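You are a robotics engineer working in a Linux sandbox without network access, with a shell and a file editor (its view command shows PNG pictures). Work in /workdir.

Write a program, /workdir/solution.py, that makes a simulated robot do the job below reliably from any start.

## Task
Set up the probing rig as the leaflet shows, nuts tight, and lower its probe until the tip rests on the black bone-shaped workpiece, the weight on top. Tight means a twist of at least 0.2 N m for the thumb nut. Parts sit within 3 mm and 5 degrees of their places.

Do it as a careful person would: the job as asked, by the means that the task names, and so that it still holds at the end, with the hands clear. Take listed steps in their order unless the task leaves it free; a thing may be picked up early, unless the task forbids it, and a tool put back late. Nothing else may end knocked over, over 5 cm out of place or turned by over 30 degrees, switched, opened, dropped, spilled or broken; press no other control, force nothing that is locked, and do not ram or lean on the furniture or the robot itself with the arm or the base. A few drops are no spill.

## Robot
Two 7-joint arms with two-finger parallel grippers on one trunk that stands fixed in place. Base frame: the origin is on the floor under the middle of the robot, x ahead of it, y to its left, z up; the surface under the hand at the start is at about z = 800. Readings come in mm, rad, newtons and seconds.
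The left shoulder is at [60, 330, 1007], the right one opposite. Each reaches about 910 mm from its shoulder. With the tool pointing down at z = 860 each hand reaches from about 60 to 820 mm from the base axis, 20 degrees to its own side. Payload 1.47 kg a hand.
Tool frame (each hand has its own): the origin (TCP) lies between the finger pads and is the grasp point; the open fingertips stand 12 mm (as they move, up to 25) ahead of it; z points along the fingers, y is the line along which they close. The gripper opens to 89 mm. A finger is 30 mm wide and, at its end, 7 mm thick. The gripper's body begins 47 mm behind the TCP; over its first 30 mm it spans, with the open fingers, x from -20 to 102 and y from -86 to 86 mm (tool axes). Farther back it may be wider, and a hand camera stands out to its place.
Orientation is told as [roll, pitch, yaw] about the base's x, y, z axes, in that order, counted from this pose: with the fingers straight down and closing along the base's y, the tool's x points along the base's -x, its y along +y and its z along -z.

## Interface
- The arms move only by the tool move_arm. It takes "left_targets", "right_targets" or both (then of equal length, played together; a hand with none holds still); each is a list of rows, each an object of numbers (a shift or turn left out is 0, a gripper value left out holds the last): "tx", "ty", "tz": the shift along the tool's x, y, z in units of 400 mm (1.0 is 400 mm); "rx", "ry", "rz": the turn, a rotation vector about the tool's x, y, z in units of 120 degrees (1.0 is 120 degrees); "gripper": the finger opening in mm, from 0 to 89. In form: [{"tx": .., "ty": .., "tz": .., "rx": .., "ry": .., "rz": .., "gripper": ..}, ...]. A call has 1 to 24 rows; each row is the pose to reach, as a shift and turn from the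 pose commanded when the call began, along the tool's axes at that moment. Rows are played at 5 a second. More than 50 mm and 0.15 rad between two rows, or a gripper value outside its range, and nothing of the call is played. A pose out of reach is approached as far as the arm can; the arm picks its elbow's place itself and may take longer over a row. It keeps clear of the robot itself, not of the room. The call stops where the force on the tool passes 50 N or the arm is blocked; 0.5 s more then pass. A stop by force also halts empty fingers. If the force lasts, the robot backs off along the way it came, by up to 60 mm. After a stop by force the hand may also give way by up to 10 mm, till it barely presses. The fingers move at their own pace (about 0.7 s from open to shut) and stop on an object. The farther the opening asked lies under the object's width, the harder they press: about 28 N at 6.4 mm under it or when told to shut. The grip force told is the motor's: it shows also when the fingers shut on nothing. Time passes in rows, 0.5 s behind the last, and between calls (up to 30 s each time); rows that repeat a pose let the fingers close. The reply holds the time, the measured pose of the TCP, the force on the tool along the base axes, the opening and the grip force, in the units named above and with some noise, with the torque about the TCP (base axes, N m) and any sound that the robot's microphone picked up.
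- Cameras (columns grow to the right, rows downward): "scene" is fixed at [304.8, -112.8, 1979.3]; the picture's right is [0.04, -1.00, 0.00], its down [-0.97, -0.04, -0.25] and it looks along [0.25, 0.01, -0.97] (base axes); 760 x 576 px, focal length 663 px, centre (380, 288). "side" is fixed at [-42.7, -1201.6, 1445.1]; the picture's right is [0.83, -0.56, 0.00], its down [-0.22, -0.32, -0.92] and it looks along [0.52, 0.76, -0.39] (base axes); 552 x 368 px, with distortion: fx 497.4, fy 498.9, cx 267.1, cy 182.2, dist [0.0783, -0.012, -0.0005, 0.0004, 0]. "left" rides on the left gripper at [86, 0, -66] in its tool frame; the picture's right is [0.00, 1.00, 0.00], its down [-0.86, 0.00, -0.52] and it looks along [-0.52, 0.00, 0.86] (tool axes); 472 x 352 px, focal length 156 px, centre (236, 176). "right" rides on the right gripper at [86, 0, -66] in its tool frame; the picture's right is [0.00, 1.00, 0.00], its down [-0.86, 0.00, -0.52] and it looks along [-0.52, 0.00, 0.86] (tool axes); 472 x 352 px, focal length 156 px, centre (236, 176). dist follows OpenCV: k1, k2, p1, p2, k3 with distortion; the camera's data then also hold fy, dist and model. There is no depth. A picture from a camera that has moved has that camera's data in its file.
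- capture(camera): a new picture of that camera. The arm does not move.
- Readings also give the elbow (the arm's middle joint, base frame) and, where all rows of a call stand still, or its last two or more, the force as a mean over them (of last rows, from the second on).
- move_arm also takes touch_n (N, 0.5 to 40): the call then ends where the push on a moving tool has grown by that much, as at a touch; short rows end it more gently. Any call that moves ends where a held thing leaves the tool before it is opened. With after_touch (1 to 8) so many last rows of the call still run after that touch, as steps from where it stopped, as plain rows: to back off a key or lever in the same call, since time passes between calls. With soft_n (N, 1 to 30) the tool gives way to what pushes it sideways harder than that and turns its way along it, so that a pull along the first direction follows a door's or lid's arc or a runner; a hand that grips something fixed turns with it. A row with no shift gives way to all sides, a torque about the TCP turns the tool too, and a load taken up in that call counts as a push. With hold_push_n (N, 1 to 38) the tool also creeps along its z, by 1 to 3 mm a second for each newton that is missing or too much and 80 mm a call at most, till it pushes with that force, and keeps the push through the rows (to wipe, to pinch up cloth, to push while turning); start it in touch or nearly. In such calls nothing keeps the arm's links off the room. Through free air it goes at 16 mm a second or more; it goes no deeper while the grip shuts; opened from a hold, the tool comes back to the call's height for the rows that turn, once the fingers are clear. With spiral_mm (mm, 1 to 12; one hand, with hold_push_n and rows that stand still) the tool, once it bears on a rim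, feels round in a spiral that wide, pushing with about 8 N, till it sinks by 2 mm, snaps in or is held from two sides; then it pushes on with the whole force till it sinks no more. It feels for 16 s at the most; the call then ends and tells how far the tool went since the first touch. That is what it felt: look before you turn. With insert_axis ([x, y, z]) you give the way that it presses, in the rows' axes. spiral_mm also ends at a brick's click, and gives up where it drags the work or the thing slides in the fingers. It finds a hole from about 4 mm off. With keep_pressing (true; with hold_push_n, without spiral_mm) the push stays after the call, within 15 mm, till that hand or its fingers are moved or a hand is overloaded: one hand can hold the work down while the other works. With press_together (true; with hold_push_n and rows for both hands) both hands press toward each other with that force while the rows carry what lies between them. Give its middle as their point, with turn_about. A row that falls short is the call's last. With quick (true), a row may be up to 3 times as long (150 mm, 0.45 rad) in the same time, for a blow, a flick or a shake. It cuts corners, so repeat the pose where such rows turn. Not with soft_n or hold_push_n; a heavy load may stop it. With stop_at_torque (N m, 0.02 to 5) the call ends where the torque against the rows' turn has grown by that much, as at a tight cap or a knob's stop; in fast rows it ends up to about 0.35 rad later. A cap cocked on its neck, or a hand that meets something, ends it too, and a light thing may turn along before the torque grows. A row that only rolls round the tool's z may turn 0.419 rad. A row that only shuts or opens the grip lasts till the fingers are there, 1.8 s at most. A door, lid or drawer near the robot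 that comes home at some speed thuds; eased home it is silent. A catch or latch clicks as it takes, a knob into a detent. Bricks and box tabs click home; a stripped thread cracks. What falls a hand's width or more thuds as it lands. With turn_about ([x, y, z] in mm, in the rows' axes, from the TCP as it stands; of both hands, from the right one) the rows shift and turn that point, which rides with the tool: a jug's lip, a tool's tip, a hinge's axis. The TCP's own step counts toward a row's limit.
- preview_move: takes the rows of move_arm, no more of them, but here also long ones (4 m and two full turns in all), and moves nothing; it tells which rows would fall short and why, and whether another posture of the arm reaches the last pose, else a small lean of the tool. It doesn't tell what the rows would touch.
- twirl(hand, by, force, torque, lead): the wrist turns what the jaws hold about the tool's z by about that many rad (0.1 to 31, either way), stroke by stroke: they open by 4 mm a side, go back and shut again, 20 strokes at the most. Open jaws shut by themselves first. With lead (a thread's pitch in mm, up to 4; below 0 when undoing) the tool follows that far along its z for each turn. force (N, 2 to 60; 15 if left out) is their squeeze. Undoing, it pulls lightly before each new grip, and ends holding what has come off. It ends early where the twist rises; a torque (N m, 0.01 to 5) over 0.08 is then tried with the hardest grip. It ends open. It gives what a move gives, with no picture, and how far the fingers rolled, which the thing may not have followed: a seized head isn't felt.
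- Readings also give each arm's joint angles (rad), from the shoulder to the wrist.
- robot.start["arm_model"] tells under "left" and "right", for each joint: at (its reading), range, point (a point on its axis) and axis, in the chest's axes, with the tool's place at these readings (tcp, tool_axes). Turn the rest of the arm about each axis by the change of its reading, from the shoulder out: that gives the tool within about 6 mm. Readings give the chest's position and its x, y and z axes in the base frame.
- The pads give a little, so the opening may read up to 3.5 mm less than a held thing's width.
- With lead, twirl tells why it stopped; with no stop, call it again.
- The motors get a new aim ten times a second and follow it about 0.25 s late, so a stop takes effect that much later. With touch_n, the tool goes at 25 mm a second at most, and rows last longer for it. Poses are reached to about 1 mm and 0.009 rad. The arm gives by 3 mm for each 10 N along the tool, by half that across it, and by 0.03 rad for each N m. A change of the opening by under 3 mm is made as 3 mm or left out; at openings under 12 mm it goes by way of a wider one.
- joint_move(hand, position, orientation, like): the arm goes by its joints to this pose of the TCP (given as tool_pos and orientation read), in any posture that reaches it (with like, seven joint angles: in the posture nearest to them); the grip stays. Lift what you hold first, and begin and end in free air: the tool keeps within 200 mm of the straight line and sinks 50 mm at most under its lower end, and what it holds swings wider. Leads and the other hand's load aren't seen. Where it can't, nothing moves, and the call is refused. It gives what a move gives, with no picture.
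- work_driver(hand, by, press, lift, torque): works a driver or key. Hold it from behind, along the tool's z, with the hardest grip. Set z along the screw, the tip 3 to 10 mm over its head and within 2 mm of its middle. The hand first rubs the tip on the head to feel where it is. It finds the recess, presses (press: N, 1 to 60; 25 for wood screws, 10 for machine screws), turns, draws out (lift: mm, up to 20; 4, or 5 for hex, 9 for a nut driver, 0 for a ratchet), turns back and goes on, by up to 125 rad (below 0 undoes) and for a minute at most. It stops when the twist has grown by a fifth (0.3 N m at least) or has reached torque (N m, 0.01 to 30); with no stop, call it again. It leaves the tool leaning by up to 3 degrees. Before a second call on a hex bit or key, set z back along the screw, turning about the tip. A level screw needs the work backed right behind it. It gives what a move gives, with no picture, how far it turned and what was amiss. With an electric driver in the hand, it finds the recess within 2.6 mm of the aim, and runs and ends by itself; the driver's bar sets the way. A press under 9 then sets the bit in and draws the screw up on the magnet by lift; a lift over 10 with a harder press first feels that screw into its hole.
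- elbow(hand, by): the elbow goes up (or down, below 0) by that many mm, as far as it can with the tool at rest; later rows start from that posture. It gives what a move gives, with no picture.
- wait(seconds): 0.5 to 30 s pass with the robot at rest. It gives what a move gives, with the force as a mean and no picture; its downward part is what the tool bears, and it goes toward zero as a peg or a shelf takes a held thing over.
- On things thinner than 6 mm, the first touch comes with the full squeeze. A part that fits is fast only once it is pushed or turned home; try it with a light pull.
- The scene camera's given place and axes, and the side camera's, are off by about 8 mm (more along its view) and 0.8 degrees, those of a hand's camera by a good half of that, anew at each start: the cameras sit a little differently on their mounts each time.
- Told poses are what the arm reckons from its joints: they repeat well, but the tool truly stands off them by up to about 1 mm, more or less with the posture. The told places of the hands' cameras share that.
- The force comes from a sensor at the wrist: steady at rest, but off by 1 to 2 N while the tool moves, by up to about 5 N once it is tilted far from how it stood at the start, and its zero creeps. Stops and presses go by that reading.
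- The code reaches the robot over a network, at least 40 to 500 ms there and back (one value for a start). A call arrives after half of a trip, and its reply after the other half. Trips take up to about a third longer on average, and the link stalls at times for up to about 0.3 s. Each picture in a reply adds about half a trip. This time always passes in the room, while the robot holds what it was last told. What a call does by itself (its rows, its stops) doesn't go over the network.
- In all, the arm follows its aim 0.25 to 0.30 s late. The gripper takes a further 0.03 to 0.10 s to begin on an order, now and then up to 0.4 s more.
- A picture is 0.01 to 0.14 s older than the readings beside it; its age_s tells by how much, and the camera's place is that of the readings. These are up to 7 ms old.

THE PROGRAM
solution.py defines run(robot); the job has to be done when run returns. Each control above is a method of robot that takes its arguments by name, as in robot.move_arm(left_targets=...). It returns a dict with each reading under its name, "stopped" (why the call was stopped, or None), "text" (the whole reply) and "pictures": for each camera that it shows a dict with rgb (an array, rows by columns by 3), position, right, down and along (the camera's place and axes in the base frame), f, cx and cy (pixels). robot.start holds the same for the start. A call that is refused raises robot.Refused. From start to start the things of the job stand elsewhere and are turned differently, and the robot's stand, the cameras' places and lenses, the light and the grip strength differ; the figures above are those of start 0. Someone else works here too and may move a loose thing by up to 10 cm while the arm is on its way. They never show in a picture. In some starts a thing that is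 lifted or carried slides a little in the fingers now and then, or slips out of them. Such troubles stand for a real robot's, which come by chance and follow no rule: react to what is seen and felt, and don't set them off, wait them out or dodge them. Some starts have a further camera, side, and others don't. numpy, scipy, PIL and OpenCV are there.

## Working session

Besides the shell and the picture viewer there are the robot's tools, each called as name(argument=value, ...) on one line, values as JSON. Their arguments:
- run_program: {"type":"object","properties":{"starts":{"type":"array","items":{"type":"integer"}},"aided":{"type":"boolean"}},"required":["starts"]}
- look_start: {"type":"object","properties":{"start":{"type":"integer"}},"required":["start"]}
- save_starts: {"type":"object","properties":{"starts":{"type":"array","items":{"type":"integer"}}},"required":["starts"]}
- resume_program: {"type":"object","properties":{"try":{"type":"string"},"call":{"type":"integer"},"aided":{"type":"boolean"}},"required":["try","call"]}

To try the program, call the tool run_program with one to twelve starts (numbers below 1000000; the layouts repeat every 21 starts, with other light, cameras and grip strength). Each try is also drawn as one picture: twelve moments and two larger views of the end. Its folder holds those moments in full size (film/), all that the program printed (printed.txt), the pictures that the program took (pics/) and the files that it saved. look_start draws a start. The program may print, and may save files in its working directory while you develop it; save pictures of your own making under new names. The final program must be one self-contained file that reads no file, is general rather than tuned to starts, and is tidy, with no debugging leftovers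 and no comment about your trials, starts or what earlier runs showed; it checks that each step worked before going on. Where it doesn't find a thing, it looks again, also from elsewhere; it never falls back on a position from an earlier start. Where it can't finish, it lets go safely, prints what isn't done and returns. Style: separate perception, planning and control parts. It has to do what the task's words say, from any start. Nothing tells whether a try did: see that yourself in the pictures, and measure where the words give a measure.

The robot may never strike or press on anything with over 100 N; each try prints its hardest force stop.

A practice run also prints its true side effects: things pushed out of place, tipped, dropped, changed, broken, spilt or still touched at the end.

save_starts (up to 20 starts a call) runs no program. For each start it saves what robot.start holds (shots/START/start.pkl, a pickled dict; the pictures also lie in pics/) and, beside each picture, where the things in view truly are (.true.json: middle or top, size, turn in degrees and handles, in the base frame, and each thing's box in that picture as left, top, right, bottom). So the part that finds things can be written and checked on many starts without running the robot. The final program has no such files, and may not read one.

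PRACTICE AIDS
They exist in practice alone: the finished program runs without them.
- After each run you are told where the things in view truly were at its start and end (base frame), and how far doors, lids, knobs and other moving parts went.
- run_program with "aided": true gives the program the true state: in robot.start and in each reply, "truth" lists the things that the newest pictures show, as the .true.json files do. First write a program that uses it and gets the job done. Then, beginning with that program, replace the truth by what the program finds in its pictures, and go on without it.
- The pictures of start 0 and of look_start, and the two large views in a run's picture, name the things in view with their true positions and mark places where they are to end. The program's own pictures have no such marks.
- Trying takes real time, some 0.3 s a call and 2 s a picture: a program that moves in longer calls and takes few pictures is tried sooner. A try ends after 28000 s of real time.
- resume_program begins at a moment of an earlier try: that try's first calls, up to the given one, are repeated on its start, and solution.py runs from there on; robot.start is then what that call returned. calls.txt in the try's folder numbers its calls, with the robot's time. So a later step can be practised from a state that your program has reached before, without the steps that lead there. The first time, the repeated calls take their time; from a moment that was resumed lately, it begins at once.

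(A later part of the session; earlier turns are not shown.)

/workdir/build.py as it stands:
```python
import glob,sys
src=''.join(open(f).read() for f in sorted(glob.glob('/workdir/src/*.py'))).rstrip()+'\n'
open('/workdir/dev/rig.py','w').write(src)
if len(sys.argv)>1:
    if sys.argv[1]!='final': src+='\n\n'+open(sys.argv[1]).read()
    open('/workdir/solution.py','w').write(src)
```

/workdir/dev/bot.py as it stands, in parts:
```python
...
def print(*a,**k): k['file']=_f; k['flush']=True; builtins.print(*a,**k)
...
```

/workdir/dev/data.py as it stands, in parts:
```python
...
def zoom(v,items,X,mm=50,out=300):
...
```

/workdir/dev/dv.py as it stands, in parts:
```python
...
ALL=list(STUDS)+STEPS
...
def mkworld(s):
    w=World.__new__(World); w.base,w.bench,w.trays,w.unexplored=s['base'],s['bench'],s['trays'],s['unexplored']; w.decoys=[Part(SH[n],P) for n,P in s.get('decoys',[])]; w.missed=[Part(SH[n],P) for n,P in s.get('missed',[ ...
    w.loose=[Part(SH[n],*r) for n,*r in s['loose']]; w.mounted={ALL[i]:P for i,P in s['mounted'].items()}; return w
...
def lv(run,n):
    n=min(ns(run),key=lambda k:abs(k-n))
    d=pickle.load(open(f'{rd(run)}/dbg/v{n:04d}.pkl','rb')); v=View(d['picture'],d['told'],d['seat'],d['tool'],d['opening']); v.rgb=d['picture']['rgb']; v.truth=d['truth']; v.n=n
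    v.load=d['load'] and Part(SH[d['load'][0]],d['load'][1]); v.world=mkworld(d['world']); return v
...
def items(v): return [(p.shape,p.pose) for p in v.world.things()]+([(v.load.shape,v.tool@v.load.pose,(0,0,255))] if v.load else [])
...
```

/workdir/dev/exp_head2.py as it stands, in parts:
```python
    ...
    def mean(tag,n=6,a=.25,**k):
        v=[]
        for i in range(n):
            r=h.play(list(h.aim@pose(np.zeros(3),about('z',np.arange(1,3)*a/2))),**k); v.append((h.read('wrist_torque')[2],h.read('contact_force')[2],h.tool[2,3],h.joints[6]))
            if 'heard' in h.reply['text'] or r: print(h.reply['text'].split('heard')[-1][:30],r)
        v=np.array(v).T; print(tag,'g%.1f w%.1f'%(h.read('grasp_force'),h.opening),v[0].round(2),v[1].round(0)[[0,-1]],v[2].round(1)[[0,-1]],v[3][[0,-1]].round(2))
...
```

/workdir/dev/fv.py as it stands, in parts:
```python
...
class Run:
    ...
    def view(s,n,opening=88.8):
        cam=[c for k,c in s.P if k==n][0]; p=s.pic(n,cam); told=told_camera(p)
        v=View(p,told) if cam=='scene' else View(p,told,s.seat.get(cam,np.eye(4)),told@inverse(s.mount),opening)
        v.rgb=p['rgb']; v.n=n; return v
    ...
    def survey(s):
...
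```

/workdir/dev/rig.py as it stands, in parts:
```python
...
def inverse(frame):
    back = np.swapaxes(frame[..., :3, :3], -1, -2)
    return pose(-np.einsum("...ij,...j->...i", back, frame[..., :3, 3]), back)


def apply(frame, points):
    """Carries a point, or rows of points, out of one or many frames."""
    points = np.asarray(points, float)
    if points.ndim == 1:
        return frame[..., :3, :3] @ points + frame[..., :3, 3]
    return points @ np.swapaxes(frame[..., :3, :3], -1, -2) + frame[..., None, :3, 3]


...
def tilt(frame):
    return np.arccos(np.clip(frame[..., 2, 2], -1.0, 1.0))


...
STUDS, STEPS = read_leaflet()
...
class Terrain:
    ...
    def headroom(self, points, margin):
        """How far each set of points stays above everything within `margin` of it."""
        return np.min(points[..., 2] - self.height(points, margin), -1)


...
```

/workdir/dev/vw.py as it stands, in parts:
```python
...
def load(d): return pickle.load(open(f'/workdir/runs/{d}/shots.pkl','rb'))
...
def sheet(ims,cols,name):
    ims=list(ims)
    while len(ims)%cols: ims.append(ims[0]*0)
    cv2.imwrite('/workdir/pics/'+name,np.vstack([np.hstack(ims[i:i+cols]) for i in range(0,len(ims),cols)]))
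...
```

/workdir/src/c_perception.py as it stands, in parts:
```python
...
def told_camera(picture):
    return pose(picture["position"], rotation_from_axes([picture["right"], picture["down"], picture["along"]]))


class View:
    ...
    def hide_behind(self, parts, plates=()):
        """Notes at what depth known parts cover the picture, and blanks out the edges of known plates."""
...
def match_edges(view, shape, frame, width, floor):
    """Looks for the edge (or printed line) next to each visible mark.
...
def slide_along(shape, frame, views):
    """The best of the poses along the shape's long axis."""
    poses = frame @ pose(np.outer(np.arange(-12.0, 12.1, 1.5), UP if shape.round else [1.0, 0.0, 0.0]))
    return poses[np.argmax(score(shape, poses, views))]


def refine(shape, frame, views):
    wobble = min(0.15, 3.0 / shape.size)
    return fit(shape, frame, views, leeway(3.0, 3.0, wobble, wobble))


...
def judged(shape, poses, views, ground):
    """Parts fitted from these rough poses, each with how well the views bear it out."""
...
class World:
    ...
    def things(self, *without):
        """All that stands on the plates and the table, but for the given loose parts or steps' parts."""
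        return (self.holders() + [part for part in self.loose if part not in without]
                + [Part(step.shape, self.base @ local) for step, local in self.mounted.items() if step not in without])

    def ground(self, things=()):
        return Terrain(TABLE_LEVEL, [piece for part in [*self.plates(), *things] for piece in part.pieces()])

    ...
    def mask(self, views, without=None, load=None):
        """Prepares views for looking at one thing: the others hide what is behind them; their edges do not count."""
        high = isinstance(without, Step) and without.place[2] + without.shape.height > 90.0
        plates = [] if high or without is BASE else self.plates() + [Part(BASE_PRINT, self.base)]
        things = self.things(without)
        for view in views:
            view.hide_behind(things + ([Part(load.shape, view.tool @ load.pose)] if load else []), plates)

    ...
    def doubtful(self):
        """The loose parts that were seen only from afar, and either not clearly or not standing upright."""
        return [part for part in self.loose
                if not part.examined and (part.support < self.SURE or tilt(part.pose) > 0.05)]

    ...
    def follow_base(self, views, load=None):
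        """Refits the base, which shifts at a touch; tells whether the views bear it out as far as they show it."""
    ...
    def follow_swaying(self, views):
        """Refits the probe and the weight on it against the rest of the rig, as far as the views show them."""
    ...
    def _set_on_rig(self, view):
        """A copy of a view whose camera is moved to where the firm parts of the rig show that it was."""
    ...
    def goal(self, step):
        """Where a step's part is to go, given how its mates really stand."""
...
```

```bash
cd /workdir/dev && python3 w5.py; python3 - <<'X'
from dv import *
R=pickle.load(open('wrows.pkl','rb')); E=pickle.load(open('wev.pkl','rb'))
by={}
for r,e in zip(R,E):
    Q=e[3][:2,:2]
    if np.linalg.norm(r['tw'])<3.7 and r['run'] in('147','149','153','158'): print(r['run'],*[f'{k} {(Q@r[k]).round(1)}' for k in('tw','ew','tp','at','tip','tb','eb','tbr','ebr')],'tilt',np.degrees(Q@r['tilt']).round(1))
X
```

```text
raw [0.58 0.6 ] [-0.1   0.15]
['ew'] [0.98] sd 0.6 norm err -0.14 0.62 -1.45
['tilt'] [0.95] sd 0.73 norm err -0.29 0.75 -1.67
['ew', 'tilt'] [0.79 0.19] sd 0.59 norm err -0.15 0.61 -1.47
['tilt', 'th'] [0.66 0.99] sd 0.66 norm err -0.1 0.61 -1.44
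['tilt', 'th', 'ebr'] [0.66 1.   0.53] sd 0.63 norm err -0.09 0.56 -1.2
['tilt', 'th', 'tbr'] [0.67 0.98 0.5 ] sd 0.61 norm err -0.09 0.57 -1.22
['ew', 'tilt', 'th'] [0.67 0.15 0.53] sd 0.57 norm err -0.08 0.57 -1.35
['ew', 'th', 'ebr', 'eb'] [ 0.8   0.59 -0.06  0.16] sd 0.57 norm err -0.07 0.58 -1.27
['ew', 'tilt', 'th', 'ebr', 'eb'] [0.59 0.22 0.57 0.03 0.18] sd 0.56 norm err -0.08 0.56 -1.4
0 32 [2.53 2.52 1.37] [2.52 2.42 1.32] 0.21875
1 33 [2.9  2.64 1.53] [2.51 2.53 1.37] 0.30303030303030304
147 tw [-3.  1.] ew [-1.9  1.5] tp [-2.  1.] at [-0.8  0.5] tip [ 0.1 -0.4] tb [-1.  1.] eb [-0.2  0.3] tbr [ 0. -0.] ebr [-0.5  0.6] tilt [-0.9  0.8]
147 tw [-2.  3.] ew [-0.7  3.3] tp [-1.  2.] at [-0.2  1.2] tip [ 0.2 -0.7] tb [-1.  1.] eb [-0.2  0.3] tbr [ 0. -0.] ebr [-0.5  0.6] tilt [-0.4  1.7]
147 tw [-2. -3.] ew [-1.  -2.6] tp [-1. -1.] at [-0.4 -0.7] tip [0.1 1. ] tb [-1. -0.] eb [-0.2  0.3] tbr [ 0. -0.] ebr [-0.5  0.6] tilt [-0.5 -1.5]
147 tw [2. 1.] ew [2.8 1.1] tp [1. 1.] at [0.8 0.6] tip [-0.9  0.2] tb [0. 1.] eb [-0.2  0.3] tbr [ 0. -0.] ebr [-0.5  0.6] tilt [1.6 0.4]
147 tw [-3. -1.] ew [-1.9 -0.5] tp [-1. -0.] at [-0.8 -0.2] tip [ 0.1 -0. ] tb [-1. -0.] eb [-0.2  0.3] tbr [ 0. -0.] ebr [-0.5  0.6] tilt [-0.9 -0.2]
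147 tw [-3. -2.] ew [-2.4 -1.8] tp [-2. -1.] at [-0.8 -0.4] tip [0.7 0.7] tb [-1. -0.] eb [-0.2  0.3] tbr [ 0. -0.] ebr [-0.5  0.6] tilt [-1.3 -1.1]
147 tw [-3. -1.] ew [-1.9 -0.9] tp [-1. -0.] at [-0.7 -0.4] tip [0.2 0.1] tb [-1. -0.] eb [-0.2  0.3] tbr [ 0. -0.] ebr [-0.5  0.6] tilt [-0.9 -0.4]
149 tw [3.2 1.2] ew [4.  1.4] tp [0.2 0.2] at [1.  0.6] tip [-1.5 -0.1] tb [-0.8  0.2] eb [-0.3 -0.4] tbr [-0.8  0.2] ebr [-0.2  0. ] tilt [2.4 0.6]
149 tw [-1.8 -2.8] ew [-0.2 -1.9] tp [-0.8 -0.8] at [-0.3 -0.6] tip [-0.3  0.5] tb [-0.8 -0.8] eb [-0.3 -0.4] tbr [-0.8  0.2] ebr [-0.2  0. ] tilt [ 0. -1.]
149 tw [ 0.2 -1.8] ew [ 1.1 -1.9] tp [-0.8 -0.8] at [ 0.4 -0.4] tip [-0.3  0.8] tb [-0.8 -0.8] eb [-0.3 -0.4] tbr [-0.8  0.2] ebr [-0.2  0. ] tilt [ 0.6 -1.2]
149 tw [-1.8 -1.8] ew [-1.4 -2. ] tp [-1.8 -0.8] at [-0.5 -0.5] tip [0.2 0.8] tb [-0.8 -0.8] eb [-0.3 -0.4] tbr [-0.8  0.2] ebr [-0.2  0. ] tilt [-0.7 -1.2]
149 tw [ 0.2 -1.8] ew [ 0.7 -2.1] tp [-0.8 -0.8] at [ 0.4 -0.6] tip [0.2 0.7] tb [-0.8 -0.8] eb [-0.3 -0.4] tbr [-0.8  0.2] ebr [-0.2  0. ] tilt [ 0.2 -1.2]
149 tw [2.2 0.2] ew [2.5 0.5] tp [0.2 0.2] at [0.9 0.4] tip [-0.6  0.3] tb [-0.8  0.2] eb [-0.3 -0.4] tbr [-0.8  0.2] ebr [-0.2  0. ] tilt [1.3 0.1]
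149 tw [-1.8  1.2] ew [-0.5  1.7] tp [-0.8  1.2] at [-0.1  1.1] tip [0.2 0.7] tb [-0.8  0.2] eb [-0.3 -0.4] tbr [-0.8  0.2] ebr [-0.2  0. ] tilt [-0.3  0.4]
153 tw [1.7 1.9] ew [2.6 1.6] tp [0.7 0.9] at [1.8 1.2] tip [1.1 0.8] tb [-0.3  0.9] eb [0.4 0.4] tbr [-0.3 -0.1] ebr [ 0.2 -0.1] tilt [0.6 0.3]
153 tw [ 0.6 -2. ] ew [ 1.8 -2.6] tp [-0.4 -1. ] at [ 1.  -0.2] tip [0.3 1.7] tb [-0.4 -0. ] eb [0.4 0.4] tbr [-0.4 -0. ] ebr [ 0.2 -0.1] tilt [ 0.6 -1.8]
153 tw [0.7 1.9] ew [2.2 2.6] tp [0.7 0.9] at [1.3 1.3] tip [0.5 0.1] tb [-0.3  0.9] eb [0.4 0.4] tbr [-0.3 -0.1] ebr [ 0.2 -0.1] tilt [0.7 1.1]
153 tw [-2.3 -1.1] ew [-0.8 -1.2] tp [-1.3 -1.1] at [0.2 0.1] tip [1.1 1.2] tb [-0.3 -0.1] eb [0.4 0.4] tbr [-0.3 -0.1] ebr [ 0.2 -0.1] tilt [-0.8 -1. ]
153 tw [-2.3 -2.1] ew [-0.8 -1.6] tp [-1.3 -1.1] at [0.2 0.1] tip [1.2 1.6] tb [-0.3 -0.1] eb [0.4 0.4] tbr [-0.3 -0.1] ebr [ 0.2 -0.1] tilt [-0.9 -1.3]
153 tw [-1.3  1.9] ew [-1.3  1.6] tp [-1.3  0.9] at [0.5 1.1] tip [2.  0.6] tb [-0.3  0.9] eb [0.4 0.4] tbr [-0.3 -0.1] ebr [ 0.2 -0.1] tilt [-1.4  0.4]
158 tw [-2.4 -2.1] ew [-2.1 -2.9] tp [-1.4 -1.1] at [-0.9 -0.9] tip [0.1 0.8] tb [-0.4 -0.1] eb [-0.4  0.4] tbr [-0.4 -0.1] ebr [-0.5  0.2] tilt [-0.9 -1.6]
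158 tw [-1.4 -3.1] ew [-1.2 -4.2] tp [-1.4 -1.1] at [-0.8 -1. ] tip [-0.4  1.7] tb [-0.4 -0.1] eb [-0.4  0.4] tbr [-0.4 -0.1] ebr [-0.5  0.2] tilt [-0.3 -2.5]
158 tw [1.6 1.9] ew [1.7 1.5] tp [0.6 0.9] at [0.2 0.6] tip [-1.  -0.1] tb [-0.4  0.9] eb [-0.4  0.4] tbr [-0.4 -0.1] ebr [-0.5  0.2] tilt [1.1 0.7]
158 tw [-0.4 -2.1] ew [-0.5 -2.5] tp [-0.4 -1.1] at [-0.4 -0.8] tip [-0.3  0.8] tb [-0.4 -0.1] eb [-0.4  0.4] tbr [-0.4 -0.1] ebr [-0.5  0.2] tilt [-0.1 -1.4]
158 tw [1.6 2.9] ew [0.8 2.2] tp [0.6 0.9] at [-0.   0.9] tip [-0.7 -0.3] tb [-0.4  0.9] eb [-0.4  0.4] tbr [-0.4 -0.1] ebr [-0.5  0.2] tilt [0.7 1.1]
```

```bash
cd /workdir/dev && cat > w9.py <<'X'
from dv import *
E=pickle.load(open('wev.pkl','rb'))
PR,WE,BU,BR=STEPS[15],STEPS[16],STEPS[14],STEPS[11]
acc={}; ims=[]
for i,(run,n,N,B,TT) in enumerate(E[::3]):
    V=[lv(run,m) for m in N]; w=V[-1].world
    for s in (PR,WE):
        if s not in w.mounted: w.mounted[s]=inverse(w.base)@w.goal(s)
    w.follow_base(V); w.follow_swaying(V)
    U=[w._set_on_rig(v) for v in V]
    for k,v in enumerate(U):
        v.hide_behind(w.things(PR,WE,BU))
        for s in (PR,WE,BU):
            P=w.base@w.mounted[s]
            pts,sl,off,st,ln=match_edges(v,s.shape,P,1.0,w.goal(PR)[2,3])
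            loc=apply(inverse(P),pts); r=np.hypot(loc[:,0],loc[:,1]); out=(loc*[1,1,0]/np.maximum(r,1e-6)[:,None])@P[:3,:3].T
            g=np.sum(sl*out,1); lat=np.abs(g)>0.8*np.linalg.norm(sl,axis=1)
            side=np.sign(out@v.camera[:3,0])
            for rr,sd,o,t,z in zip(r[lat],side[lat],(off/g)[lat],st[lat],loc[lat,2]):
                if abs(o)<2: acc.setdefault((s.shape.name,round(rr,1),k,int(sd)),[]).append((o,t))
    if i in (0,6,12): ims+=[zoom(v,[(s.shape,w.base@w.mounted[s]) for s in (PR,WE,BU)],apply(w.base,[0,40,125.]),60,400) for v in U]
for name,rr in sorted({k[:2] for k in acc}):
    print(name,rr,*[f"v{k}{'LR'[sd>0]} {np.average(a[:,0],weights=a[:,1]+1e-6):5.2f}({a[:,1].mean():.2f})" for k in range(3) for sd in (-1,1) if (name,rr,k,sd) in acc for a in [np.array(acc[name,rr,k,sd])]])
sheet(ims,3,'a.png')
X
time python3 w9.py
```

```text
guide bush 5.8 v0L  0.26(0.80) v0R  0.04(0.72) v1L  0.23(0.72) v1R  0.29(0.72) v2L  0.18(0.70) v2R  0.57(0.71)
guide bush 8.0 v0L -0.42(0.68) v0R -0.13(0.72) v1L -0.66(0.73) v1R -0.49(0.77) v2L -0.31(0.64) v2R -0.23(0.68)
guide bush 14.0 v0L -0.17(0.90) v0R -0.54(0.90) v1L -0.32(0.92) v1R -0.31(0.90) v2L -0.54(0.88) v2R -0.07(0.90)
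probe 2.8 v0L -0.15(0.76) v0R -0.27(0.75) v1L -0.04(0.72) v1R -0.25(0.57) v2L  0.05(0.62) v2R -0.09(0.44)
probe 3.0 v0L  0.06(0.73) v0R -0.58(0.77) v1L  0.08(0.68) v1R -0.25(0.58) v2L -0.08(0.74) v2R  0.13(0.43)
probe 4.8 v0L -0.75(0.23) v0R -0.40(0.33) v1L -0.53(0.22) v1R -0.41(0.19) v2L -0.22(0.27) v2R -0.26(0.15)
probe 5.0 v0L  0.07(0.50) v0R -0.23(0.41) v1L  0.07(0.42) v1R -0.26(0.45) v2L -0.04(0.47) v2R  0.28(0.44)
probe 11.0 v0L  0.40(0.92) v0R  0.39(0.93) v1L  0.37(0.84) v1R  0.52(0.88) v2L  0.44(0.89) v2R  0.28(0.86)
probe 21.0 v0L  0.03(0.89) v0R  0.11(0.86) v1L  0.14(0.85) v1R  0.14(0.87) v2L  0.07(0.85) v2R  0.07(0.87)
weight 5.3 v0L  0.38(0.48) v0R -0.46(0.81) v1L -0.08(0.56) v1R -0.18(0.64) v2L -0.45(0.77) v2R  0.13(0.36)
weight 24.0 v0L -0.31(0.94) v0R -0.16(0.95) v1L -0.16(0.93) v1R -0.10(0.95) v2L -0.24(0.93) v2R -0.13(0.86)
real	0m20.371s
user	0m21.122s
sys	0m0.144s
```

View /workdir/pics/a.png

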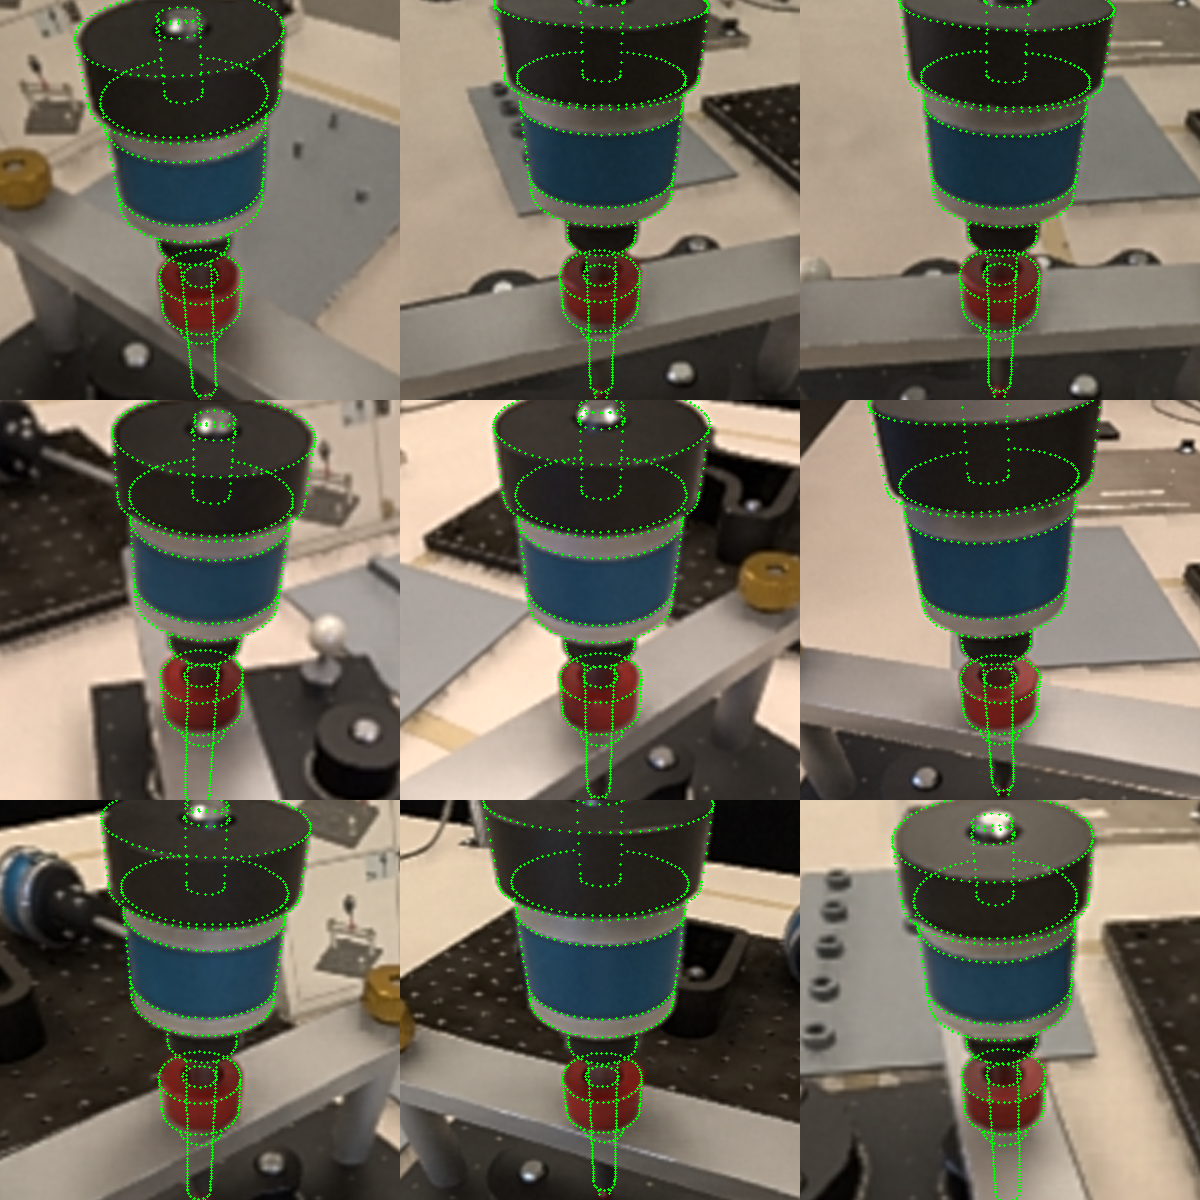

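```bash
cd /workdir && cp src_old_9/c_perception.py src/ && python3 build.py && cd dev && mkdir -p sv && cat > g5.py <<'X'
from fv import *
for run in sys.argv[1:]:
    R=Run(run)
    try: w=R.survey()
    except Exception as e: print(run,'failed',repr(e)); continue
    pickle.dump((R.seat,R.next,dict(base=w.base,bench=w.bench,trays=list(w.trays),loose=[(p.shape.name,p.pose,p.support,p.examined) for p in w.loose],mounted={ALL.index(s):P for s,P in w.mounted.items()},unexplored=[])),open(f'sv/{run}.pkl','wb'))
    print(run,len(w.loose),flush=True)
X
export OMP_NUM_THREADS=1 OPENBLAS_NUM_THREADS=1; ls ../runs | grep -E '^03[78]' | xargs -P2 -n1 python3 g5.py > g5.txt 2>&1; cat g5.txt
```

```text
Still running in the background as job /tmp/bash_jobs.1000/a8f08662c0c6 (pid 18133).
```

```bash
cd /workdir && cat src/d_planning.py | sed -n 1,260p
```

```text
# ======================================================================================================================
# Planning
# ======================================================================================================================

# A price, then the room beside and under the fingers, then the room beside and under the rest of the hand.
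CLEARANCES = ((3.0, 1.5, 1.2, 6.0, 4.0), (1.0, 3.0, 1.2, 9.0, 7.0), (0.4, 4.5, 1.2, 13.5, 11.0),
              (0.2, 6.0, 1.2, 19.5, 16.0), (0.0, 6.0, 3.0, 19.5, 16.0))
PICK_GAP, RELEASE_GAP, SWAYING_GAP, TIPPING_GAP = 12.0, 9.0, 36.0, 58.0
RESTING_PLACE = np.array([300.0, 480.0, 1080.0])
NEAREST_REACH, EASY_REACH, SCREWING_REACH, FARTHEST_REACH = 300.0, 660.0, 688.0, 900.0
LONGEST_DRAG, WIDE_OPEN = 46.0, 88.0

# A price for a part that has, within some distance of it, something of more than some height.
CRAMPS = ((2.0, 7.5, 4.0), (1.5, 15.0, 4.0), (0.7, 22.5, 4.0), (0.7, 30.0, 12.0), (1.0, 45.0, 45.0), (0.5, 75.0, 45.0),
          (0.5, 120.0, 60.0))

# Small turns about the tool's x and y, with a price, by which the hand may stand askew for want of a better way.
SQUARE = [(0.0, 0.0, 0.0)]
PICK_SKEWS = SQUARE + [(side * angle, 0.0, 0.7 + 8.0 * angle)
                       for side in (-1, 1) for angle in (0.05, 0.1, 0.2, 0.4, 0.6)]
NUT_SKEWS = SQUARE + [(*(angle * way), 90.0 * angle) for angle in (0.025, 0.05) for way in circle(1.0, count=8)]


class Arm:
    """The kinematics of one arm, worked out for many postures at once."""

    def __init__(self, start, hand):
        model = start["arm_model"][hand]
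        chest = pose(start["chest position"], rotation_from_axes(start["chest axes"]))
        self.zero = np.array(model["at"])
        self.low, self.high = np.transpose(model["range"]) + [[0.06], [-0.06]]
        self.low[3] = 0.55
        self.points, self.axes = apply(chest, model["point"]), unit(np.array(model["axis"]) @ chest[:3, :3].T)
        self.tool = chest @ pose(model["tcp"], rotation_from_axes(model["tool_axes"]))
        self.shoulder = self.points[0]
        self.roll_sense = np.sign(self.axes[6] @ self.tool[:3, 2])
        self.rest = pose(RESTING_PLACE * [1.0, np.sign(self.shoulder[1]), 1.0], tool_rotation(0.0))
        self.pillars = np.array([self.shoulder, chest[:3, 3], self.shoulder, self.rest[:3, 3]])
        self.pillars[2:, 1] *= -1.0
        self.crosses = np.cross(np.eye(3), self.axes[:, None])

    def forward(self, joints):
        """The tool's poses, and a point on each joint's axis with that axis."""
        change = (joints - self.zero)[..., None, None]
        spins = np.eye(3) + np.sin(change) * self.crosses + (1 - np.cos(change)) * (self.crosses @ self.crosses)
        rotation, shift, points, axes = np.tile(np.eye(3), (len(joints), 1, 1)), 0.0, [], []
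        for k in range(7):
            points.append(rotation @ self.points[k] + shift)
            axes.append(rotation @ self.axes[k])
            rotation = rotation @ spins[:, k]
            shift = points[k] - rotation @ self.points[k]
        return pose(shift, rotation) @ self.tool, np.stack(points, 1), np.stack(axes, 1)

    def solve(self, tools, near=None):
        """Postures for the tool poses, and how awkward each is (infinite where there is none)."""
        joints = self._guess(tools) if near is None else np.tile(near, (len(tools), 1)) if near.ndim == 1 else near
        steps = 24 if near is None else 12
        for step in range(steps + 1):
            reached, points, axes = self.forward(joints)
            error = np.c_[(tools[:, :3, 3] - reached[:, :3, 3]) / 300,
                          np.cross(reached[:, :3, :3], tools[:, :3, :3], axis=1).sum(2) / 2]
            if step == steps:
                break
            effect = np.concatenate([np.cross(axes, reached[:, None, :3, 3] - points) / 300, axes], 2)
            effect[:, 2] *= 0.5
            pull = -joints * [0, 0, 1.0, 0, 0.05, 0, 0] * (near is None and step < steps - 8)
            wanted = error - np.einsum("nji,nj->ni", effect, pull)
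            damping = np.eye(6) * (2e-4 + 0.02 * np.sum(error ** 2, 1))[:, None, None]
            weights = np.linalg.solve(np.swapaxes(effect, 1, 2) @ effect + damping, wanted[..., None])
            change = pull + (effect @ weights)[..., 0]
            change[:, 2] *= 0.5
            joints = joints + change * np.minimum(1.0, 0.5 / (np.abs(change).max(1, keepdims=True) + 1e-9))
            if near is None:
                joints[:, 6] = (joints[:, 6] + np.pi) % (2 * np.pi) - np.pi
            joints[:, :6] = np.clip(joints[:, :6], self.low[:6], self.high[:6])
        size = np.abs(joints)
        awkward = (5.0 * np.maximum(1.05 - joints[:, 3], 0.0) + 5.0 * np.maximum(joints[:, 3] - 2.75, 0.0)
                   + 0.12 * size[:, 6] + 3.0 * np.maximum(size[:, 6] - 2.5, 0.0) + 0.5 * size[:, 2]
                   + 0.4 * size[:, 4] * np.exp(-joints[:, 5] ** 2) + 3.0 * np.maximum(size[:, 4] - 2.2, 0.0))
        parallel = np.sum(reached[:, :3, :3] * tools[:, :3, :3], (1, 2)) > 2.9
        exact = parallel & (np.linalg.norm(error, axis=1) < 3e-3) & (size[:, 6] < self.high[6])
        return joints, np.where(exact & self._clear_of_robot(points), awkward, np.inf)

    def _clear_of_robot(self, points):
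        """Whether forearm and wrist keep away from the arm's foot, the trunk, and the other arm's foot and hand."""
        spine = np.stack([points[:, 3], (points[:, 3] + points[:, 5]) / 2, points[:, 5], points[:, 6]], 1)
        room = apart(spine[:, :, None], self.pillars) - [170.0, 150.0, 220.0, 220.0]
        room[..., 0] += np.maximum(spine[..., 2] - self.shoulder[2] - 60.0, 0.0) * 2.0
        return room.min((1, 2)) > 0.0

    def _guess(self, tools):
        outward = tools[:, :3, 3] - 200.0 * tools[:, :3, 2] - self.shoulder
        joints = np.tile([0.0, 0.2, 0.0, 1.8, 0.0, 1.0, 0.0], (len(tools), 1))
        joints[:, 0] = np.sign(self.axes[0, 2]) * np.arctan2(outward[:, 1], outward[:, 0])
        reached = self.forward(joints)[0]
        rest = np.swapaxes(swing(reached[:, :3, 2], tools[:, :3, 2]) @ reached[:, :3, :3], 1, 2) @ tools[:, :3, :3]
        joints[:, 6] = self.roll_sense * heading(rest)
        return joints

    def bulge(self, start, end):
        """How far the tool strays from the straight line when the joints go straight from one posture to another."""
        path = self.forward(np.linspace(start, end, 9))[0][:, :3, 3]
        strays = path - np.linspace(path[0], path[-1], 9)
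        return max(np.linalg.norm(strays, axis=1).max(), 3.0 * (path[[0, -1], 2].min() - path[:, 2].min()))

    def forearm(self, joints):
        """Points under the wrist and the forearm."""
        points = self.forward(joints)[1]
        spine = points[:, 5:6] + np.array([0.0, 0.15, 0.3, 0.5])[:, None] * (points[:, 3:4] - points[:, 5:6])
        rim = np.vstack([at_height(circle(60.0, count=8), -45.0), [[0.0, 0.0, -70.0]]])
        return (spine[:, :, None] + rim).reshape(len(joints), -1, 3)


@functools.cache
def hand_skin(opening):
    """Points on the fingers and on the rest of the hand, in the tool's frame."""
    return np.float32(box_skin(finger_boxes(opening), 6.5)), np.float32(box_skin(housing_boxes(opening), 13.0))


@functools.cache
def hand_corners(width, gap):
    """The outermost corners of fingers that hold something this wide, and of the hand when they are opened from it."""
    boxes = finger_boxes(width)[::3] + housing_boxes(width + gap)[:6]
    return np.float32(np.vstack([lattice(x, y, z[1:]) for x, y, z in boxes]))


def crowding(terrain, tools, opening):
    """A cost for how near the hand comes to things at each pose; infinite where it would touch."""
    fingers, housing = hand_skin(round(opening))
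    cost, left = np.full(len(tools), np.inf), np.arange(len(tools))
    tools = np.float32(tools)
    left = left[terrain.headroom(apply(tools, np.vstack([fingers[::9], housing[::9]])), 1.5) > 0.0]
    fingers, housing = apply(tools[left], fingers), apply(tools[left], housing)
    clear = np.arange(len(left))
    for price, finger_margin, finger_room, housing_margin, housing_room in CLEARANCES:
        clear = clear[terrain.headroom(fingers[clear], finger_margin) > finger_room]
        clear = clear[terrain.headroom(housing[clear], housing_margin) > housing_room]
        cost[left[clear]] = price
    return cost


def travel_room(terrain, tools, opening, load=(), margin=19.5):
    """How far the hand and its load stay above the things round them."""
    points = np.vstack([*(skin[::2] for skin in hand_skin(round(opening))), np.reshape(load, (-1, 3))])
    return terrain.headroom(apply(tools, points), margin)


def plan_route(arm, terrain, start, goal, opening, load=(), roundabout=False):
    """Postures to pass through, the last being the goal, so that straight moves of the joints stay clear, or None."""
    def clear(route, margin, wanted):
        path = np.vstack([np.linspace(a, b, int(np.abs(b - a).max() / 0.02) + 2)
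                          for a, b in itertools.pairwise([start] + route)])
        tools = arm.forward(path)[0]
        room = np.minimum(travel_room(terrain, tools, opening, load, margin),
                          terrain.headroom(arm.forearm(path), margin))
        from_ends = np.minimum(*(np.linalg.norm(tools[:, :3, 3] - tools[k, :3, 3], axis=1) for k in (0, -1)))
        return np.all(room > np.minimum(min(room[0], room[-1], 12.0) - 4.0 + 0.2 * from_ends, wanted))

    @functools.cache
    def lifted(end, height):
        joints = (start, goal)[end]
        tool = arm.forward(joints[None])[0]
        inward = unit((arm.shoulder - tool[0, :3, 3]) * [1, 1, 0])
        shifts = height * (UP + np.outer([0.0, 0.4, 0.8, 1.3], inward))
        postures, costs = arm.solve(shifted(tool, shifts), joints)
        return [postures[np.argmax(costs < 3.0)]] if height and np.any(costs < 3.0) else []

    folded = [np.r_[joints[0], -0.4, 0.0, 1.75, joints[4:]] for joints in (start, goal)]
    heights = sorted(itertools.product((0.0, 50.0, 100.0, 170.0, 250.0), repeat=2), key=sum)
    rooms = (19.5, 35.0), (19.5, 15.0), (12.0, 15.0), (7.5, 10.0)
    for room, middle, (leave, arrive) in itertools.product(rooms, ([], folded)[roundabout:], heights):
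        route = lifted(0, leave) + middle + lifted(1, arrive) + [goal]
        if clear(route, *room):
            return route
    return None


def plan_view(arm, terrain, target, facing, distance, lean, opening, load=()):
    """A tool pose and posture from which the hand's camera sees the target well, or None."""
    options = lattice(np.radians([0, -20, 20, -45, 45, -75, 75, -110, 110]), np.radians([0, 12, 24, 36, -10]),
                      [0.0, 30.0, 60.0, 100.0, 150.0])
    rotations = tool_rotation(facing + options[:, 0], lean + options[:, 1])
    offsets = CAMERA_PLACE + np.outer(distance + options[:, 2], [-0.34, 0.0, 0.94])
    tools = pose(target - np.einsum("nij,nj->ni", rotations, offsets), rotations)
    free = np.flatnonzero((travel_room(terrain, tools, opening, load) > 15.0)
                          & (apart(tools[:, :3, 3], arm.shoulder) > 185.0))
    if not len(free):
        return None
    joints, costs = arm.solve(tools[free])
    costs = 0.5 * costs + np.abs(options[free]) @ [1.0, 1.5, 0.015]
    costs[terrain.headroom(arm.forearm(joints), 19.5) < 20.0] = np.inf
    best = np.argmin(costs)
    return (tools[free[best]], joints[best]) if np.isfinite(costs[best]) else None


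def plan_perch(arm, terrain, tool, joints, least, opening, load=()):
    """The lowest pose and posture, at least so far over a tool pose, that the arm can travel to and from, or None."""
    options = lattice(least + np.arange(0.0, 160.0, 12.0), [0.0, 6.0, 14.0, 28.0, 50.0, -20.0, -60.0])
    inward = unit((arm.shoulder - tool[:3, 3]) * [1, 1, 0])
    tools = shifted(tool, np.outer(options[:, 0], UP) + np.outer(options[:, 1], inward))
    postures, costs = arm.solve(tools, joints)
    costs = 0.3 * costs + np.abs(options) @ [0.02, 0.1] + 5.0 * (options[:, 1] < 0.0)
    costs[travel_room(terrain, tools, opening, load) < 12.0] = np.inf
    return (tools[costs.argmin()], postures[costs.argmin()]) if np.isfinite(costs.min()) else None


class Grasps:
    """The ways to hold a shape: tool poses in its frame, with pinch points, widths and costs."""

    def __init__(self, shape):
        self.shape = shape
        rows = []
        for grip in shape.grips:
            facings = [grip.angle] if shape.round else [grip.angle, grip.angle + np.pi]
            leans = np.radians(np.arange(-175.0, 181.0, 5.0))
            for lean in leans[np.abs(leans) <= grip.most_lean]:
                for tool, height, cost in self._pad_places(grip, lean):
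                    rows += [(pose([*grip.place, 0.0], about("z", facing)) @ tool, [*grip.place, height], grip.width,
                              grip.price + cost) for facing in facings]
        rows += [] if shape.round else self._by_the_faces()
        self.tools, self.pinches, self.widths, self.costs = (np.array(column) for column in zip(*rows))
        self.axial = (self.tools[:, 2, 2] < -0.999) & (apart(self.tools[:, :3, 3], np.zeros(3)) < 0.5)

    def _by_the_faces(self):
        """Grasps on a flat part's rim with the pads on its two faces, for when it stands on its edge."""
        shape, rows = self.shape, []
        for point, tangent in zip(*walk(shape.outlines[0], 10.0)[:2]):
            rim, inward = np.r_[point, shape.height / 2], np.array([-tangent[1], tangent[0], 0.0])
            along, across, _ = np.abs(rim - shape.anchor)
            if along < 50.0 and abs(inward[1]) > 0.9:
                for angle, side in itertools.product((-0.5, 0.0, 0.5), (-1.0, 1.0)):
                    axis = about("z", angle) @ [0.0, np.sign(inward[1]), 0.0]
                    tool = pose(rim + 11.0 * inward - finger_reach(shape.height) * axis,
                                np.stack([np.cross(side * UP, axis), side * UP, axis], 1))
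                    cost = 1.0 + along / 50 + (shape.breadth / 2 - across) / 6
                    rows.append((tool, rim + 5.0 * inward, shape.height, cost))
        return rows

    def _pad_places(self, grip, lean):
        """Places of the pads on the grip's line, each with the height of the contact and a cost for a weak hold."""
        tip, rotation = finger_reach(grip.width), tool_rotation(0.0, lean)
        side = 1.0 if lean >= 0.0 else -1.0
        corners = np.array([[-15.0, 0.0, tip], [15.0, 0.0, tip]]) @ rotation.T
        line = at_height(np.zeros((1, 2)), 0.0) + np.outer(np.arange(grip.low + 0.5, grip.high), UP)
        centred = np.max(side * (corners[:, 0] - (tip - 9.0) * rotation[0, 2]))
        reaches = [centred] + [reach for reach in {4.4, min(9.0, grip.width / 2 - 1.6), grip.width / 2 - 1.6}
                               if self.shape.round and reach < centred - 1.0]
        step = 2.0 if grip.high - grip.low < 30.0 else 3.0
        lowest = 1.7 if abs(lean) < np.pi / 2 else self.shape.height - 1.7 - np.ptp(corners[:, 2])
        for reach in reaches:
            for level in np.arange(grip.low - 30.0 + (lowest - grip.low) % step, grip.high, step):
                tool = pose([side * (reach - np.max(side * corners[:, 0])), 0.0, level - corners[:, 2].min()], rotation)
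                x, _, z = apply(inverse(tool), line).T
                inset = np.clip(np.minimum(15.0 - np.abs(x), np.minimum(tip - z, z - tip + 26.0)), 0.0, 5.0)
                firm = inset.sum() > (7.0 if abs(lean) > 1.9 else 11.0)
                if firm and apply(inverse(tool), self.shape.skin)[:, 2].min() > -38.0:
                    height = inset @ line[:, 2] / inset.sum()
                    lever = np.linalg.norm(np.r_[grip.place, height] - self.shape.anchor)
                    yield tool, height, (20.0 + 0.4 * lever) / inset.sum() + 0.03 * abs(reach - centred)
```

```bash
cd /workdir/dev && cat g5.txt | tr '\n' ';'; cat > g6.py <<'X'
from fv import *
gam=float(sys.argv[1]); allz=[]
for f in sorted(glob.glob('sv/*.pkl')):
    run=os.path.basename(f)[:-4]; R=Run(run); R.seat,nx,s=pickle.load(open(f,'rb')); w=mkworld(s)
    cams=[(n,c,told_camera(json.load(open(f'{R.d}/pics/{n:03d}_{c}.json')))) for n,c in R.P if nx[0]<=n<nx[0]+220 and c!='scene']
    out=[]
    for p in w.doubtful():
        N=[]
        for n,c,T in cams:
            l=apply(inverse(T),p.centre)
            if abs(l[0])<5 and 125<np.linalg.norm(l)<200 and abs(l[1]/l[2]+0.197)<0.04: N.append(n)
        N=[n for n in N if n<N[0]+14][:3]
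        if len(N)<2: continue
        V=[R.view(n) for n in N]; w.mask(V,p); g=w.ground()
        if gam!=1:
            for v in V: v.image=cv2.GaussianBlur(np.float32((np.float32(v.rgb)/120)**gam*120/gam**.5),(0,0),0.7)
        fr=refine(p.shape,slide_along(p.shape,p.pose,V),V)
        dz=g.headroom(apply(fr.pose,p.shape.skin),0.0); allz.append((p.shape.name,dz))
        out.append(f"{p.shape.name[:4]} t{np.degrees(tilt(fr.pose)):.0f} dz{dz:.1f} {fr.support:.2f}/{judged(p.shape,[p.pose],V,g)[0].support:.2f}")
    print(run[-3:],'; '.join(out),flush=True)
for n in sorted({a for a,b in allz}):
    z=np.array([b for a,b in allz if a==n]); print(n,len(z),np.median(z).round(1),z.std().round(1),z.min().round(1))
X
export OMP_NUM_THREADS=1; python3 g6.py 1 > o1.txt & python3 g6.py 2.2 > o2.txt; wait; cat o1.txt; tail -9 o2.txt
```

```text
037_start168 17;037_start169 17;037_start170 17;037_start171 17;037_start172 17;037_start174 17;037_start173 17;037_start176 17;037_start175 17;037_start177 17;038_start178 17;038_start179 17;038_start180 17;038_start181 17;038_start182 17;038_start183 17;038_start185 17;038_start184 17;038_start186 17;038_start187 17;038_start188 17;168 bone t5 dz-0.6 0.78/0.76; prob t91 dz-1.8 0.64/0.61; thum t6 dz0.1 0.75/0.63
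169 bone t8 dz-0.8 0.73/0.72; datu t1 dz-7.8 0.57/0.00; dowe t2 dz-1.6 0.51/0.45; dowe t94 dz-2.4 0.61/0.58; dowe t1 dz-7.4 0.40/0.00; prob t96 dz-2.1 0.63/0.60; weig t7 dz-2.9 0.83/0.72; thum t25 dz-0.6 0.76/0.67; colu t86 dz-4.7 0.10/0.10
170 bowe t11 dz-0.9 0.73/0.71; prob t90 dz-1.5 0.54/0.52
171 bone t9 dz-1.1 0.76/0.75; weig t13 dz-6.3 0.09/0.00
172 dowe t90 dz0.1 0.66/0.61; prob t78 dz-0.4 0.62/0.57; thum t15 dz3.7 0.13/0.03; colu t90 dz-1.2 0.60/0.52; colu t91 dz-2.5 0.37/0.40
173 datu t92 dz-4.1 0.57/0.48; dowe t49 dz0.1 0.58/0.53; prob t90 dz-1.3 0.48/0.48; weig t6 dz-2.7 0.75/0.70; thum t6 dz-3.9 0.84/0.65; colu t89 dz-5.7 0.53/0.49
174 datu t92 dz-3.8 0.57/0.46; dowe t88 dz-4.6 0.50/0.49; prob t91 dz-2.4 0.67/0.63; weig t9 dz-1.9 0.86/0.74; guid t60 dz-3.5 0.74/0.65; colu t90 dz-0.5 0.71/0.64
175 bone t6 dz-0.5 0.78/0.76; datu t90 dz-4.3 0.52/0.40; prob t90 dz-1.8 0.62/0.60; weig t8 dz-10.6 0.14/0.00
176 dowe t93 dz-6.5 0.51/0.47; prob t90 dz-0.9 0.59/0.56; colu t90 dz-1.2 0.52/0.48
177 bone t12 dz-0.7 0.73/0.72; prob t100 dz-4.0 0.61/0.58; weig t8 dz-2.6 0.82/0.71; thum t27 dz-1.0 0.78/0.70; thum t34 dz-1.9 0.75/0.68
178 datu t1 dz-2.2 0.64/0.59; dowe t94 dz-5.4 0.56/0.53; prob t90 dz-1.3 0.63/0.57; colu t90 dz-0.7 0.57/0.53
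179 prob t90 dz-0.6 0.71/0.66; thum t2 dz-2.7 0.83/0.62
180 roun t9 dz-1.4 0.79/0.74; prob t91 dz-1.9 0.72/0.67
181 weig t8 dz-2.5 0.78/0.68
182 datu t60 dz-1.7 0.65/0.56; dowe t61 dz-3.4 0.54/0.47; prob t90 dz-0.7 0.61/0.60; thum t43 dz-2.1 0.78/0.74; colu t90 dz-1.1 0.65/0.62
183 prob t90 dz-1.4 0.60/0.56; guid t57 dz-6.3 0.71/0.00; thum t6 dz-1.0 0.75/0.64; colu t0 dz-1.1 0.68/0.65
184 prob t90 dz-1.5 0.64/0.58; guid t89 dz-3.1 0.79/0.62; thum t52 dz-0.2 0.73/0.65
185 bone t7 dz-16.5 0.77/0.74; roun t12 dz-1.1 0.83/0.76; prob t90 dz-1.1 0.59/0.56; weig t8 dz-0.7 0.86/0.79
186 prob t90 dz-0.4 0.60/0.58; weig t10 dz-1.5 0.80/0.73; guid t91 dz-19.3 0.72/0.56
187 bone t8 dz-0.6 0.76/0.73; prob t90 dz-0.5 0.62/0.58
188 brid t33 dz-0.9 0.59/0.55; weig t8 dz-2.4 0.75/0.66
bone-shaped workpiece 7 -0.7 5.5 -16.5
bowed workpiece 1 -0.9 0.0 -0.9
bridge 1 -0.9 0.0 -0.9
column 9 -1.2 1.8 -5.7
datum ball 6 -4.0 1.9 -7.8
dowel 9 -3.4 2.6 -7.4
guide bush 4 -4.9 6.6 -19.3
probe 18 -1.4 0.9 -4.0
round workpiece 2 -1.3 0.2 -1.4
thumb nut 10 -1.0 1.9 -3.9
weight 10 -2.6 2.8 -10.6
bridge 1 -1.0 0.0 -1.0
column 9 -1.2 1.6 -5.7
datum ball 6 -4.6 2.0 -8.7
dowel 9 -3.0 2.3 -7.4
guide bush 4 -3.3 7.0 -18.8
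probe 18 -0.6 0.7 -2.2
round workpiece 2 -0.9 0.0 -0.9
thumb nut 10 -0.3 2.1 -4.5
weight 10 -1.6 3.0 -10.8
```

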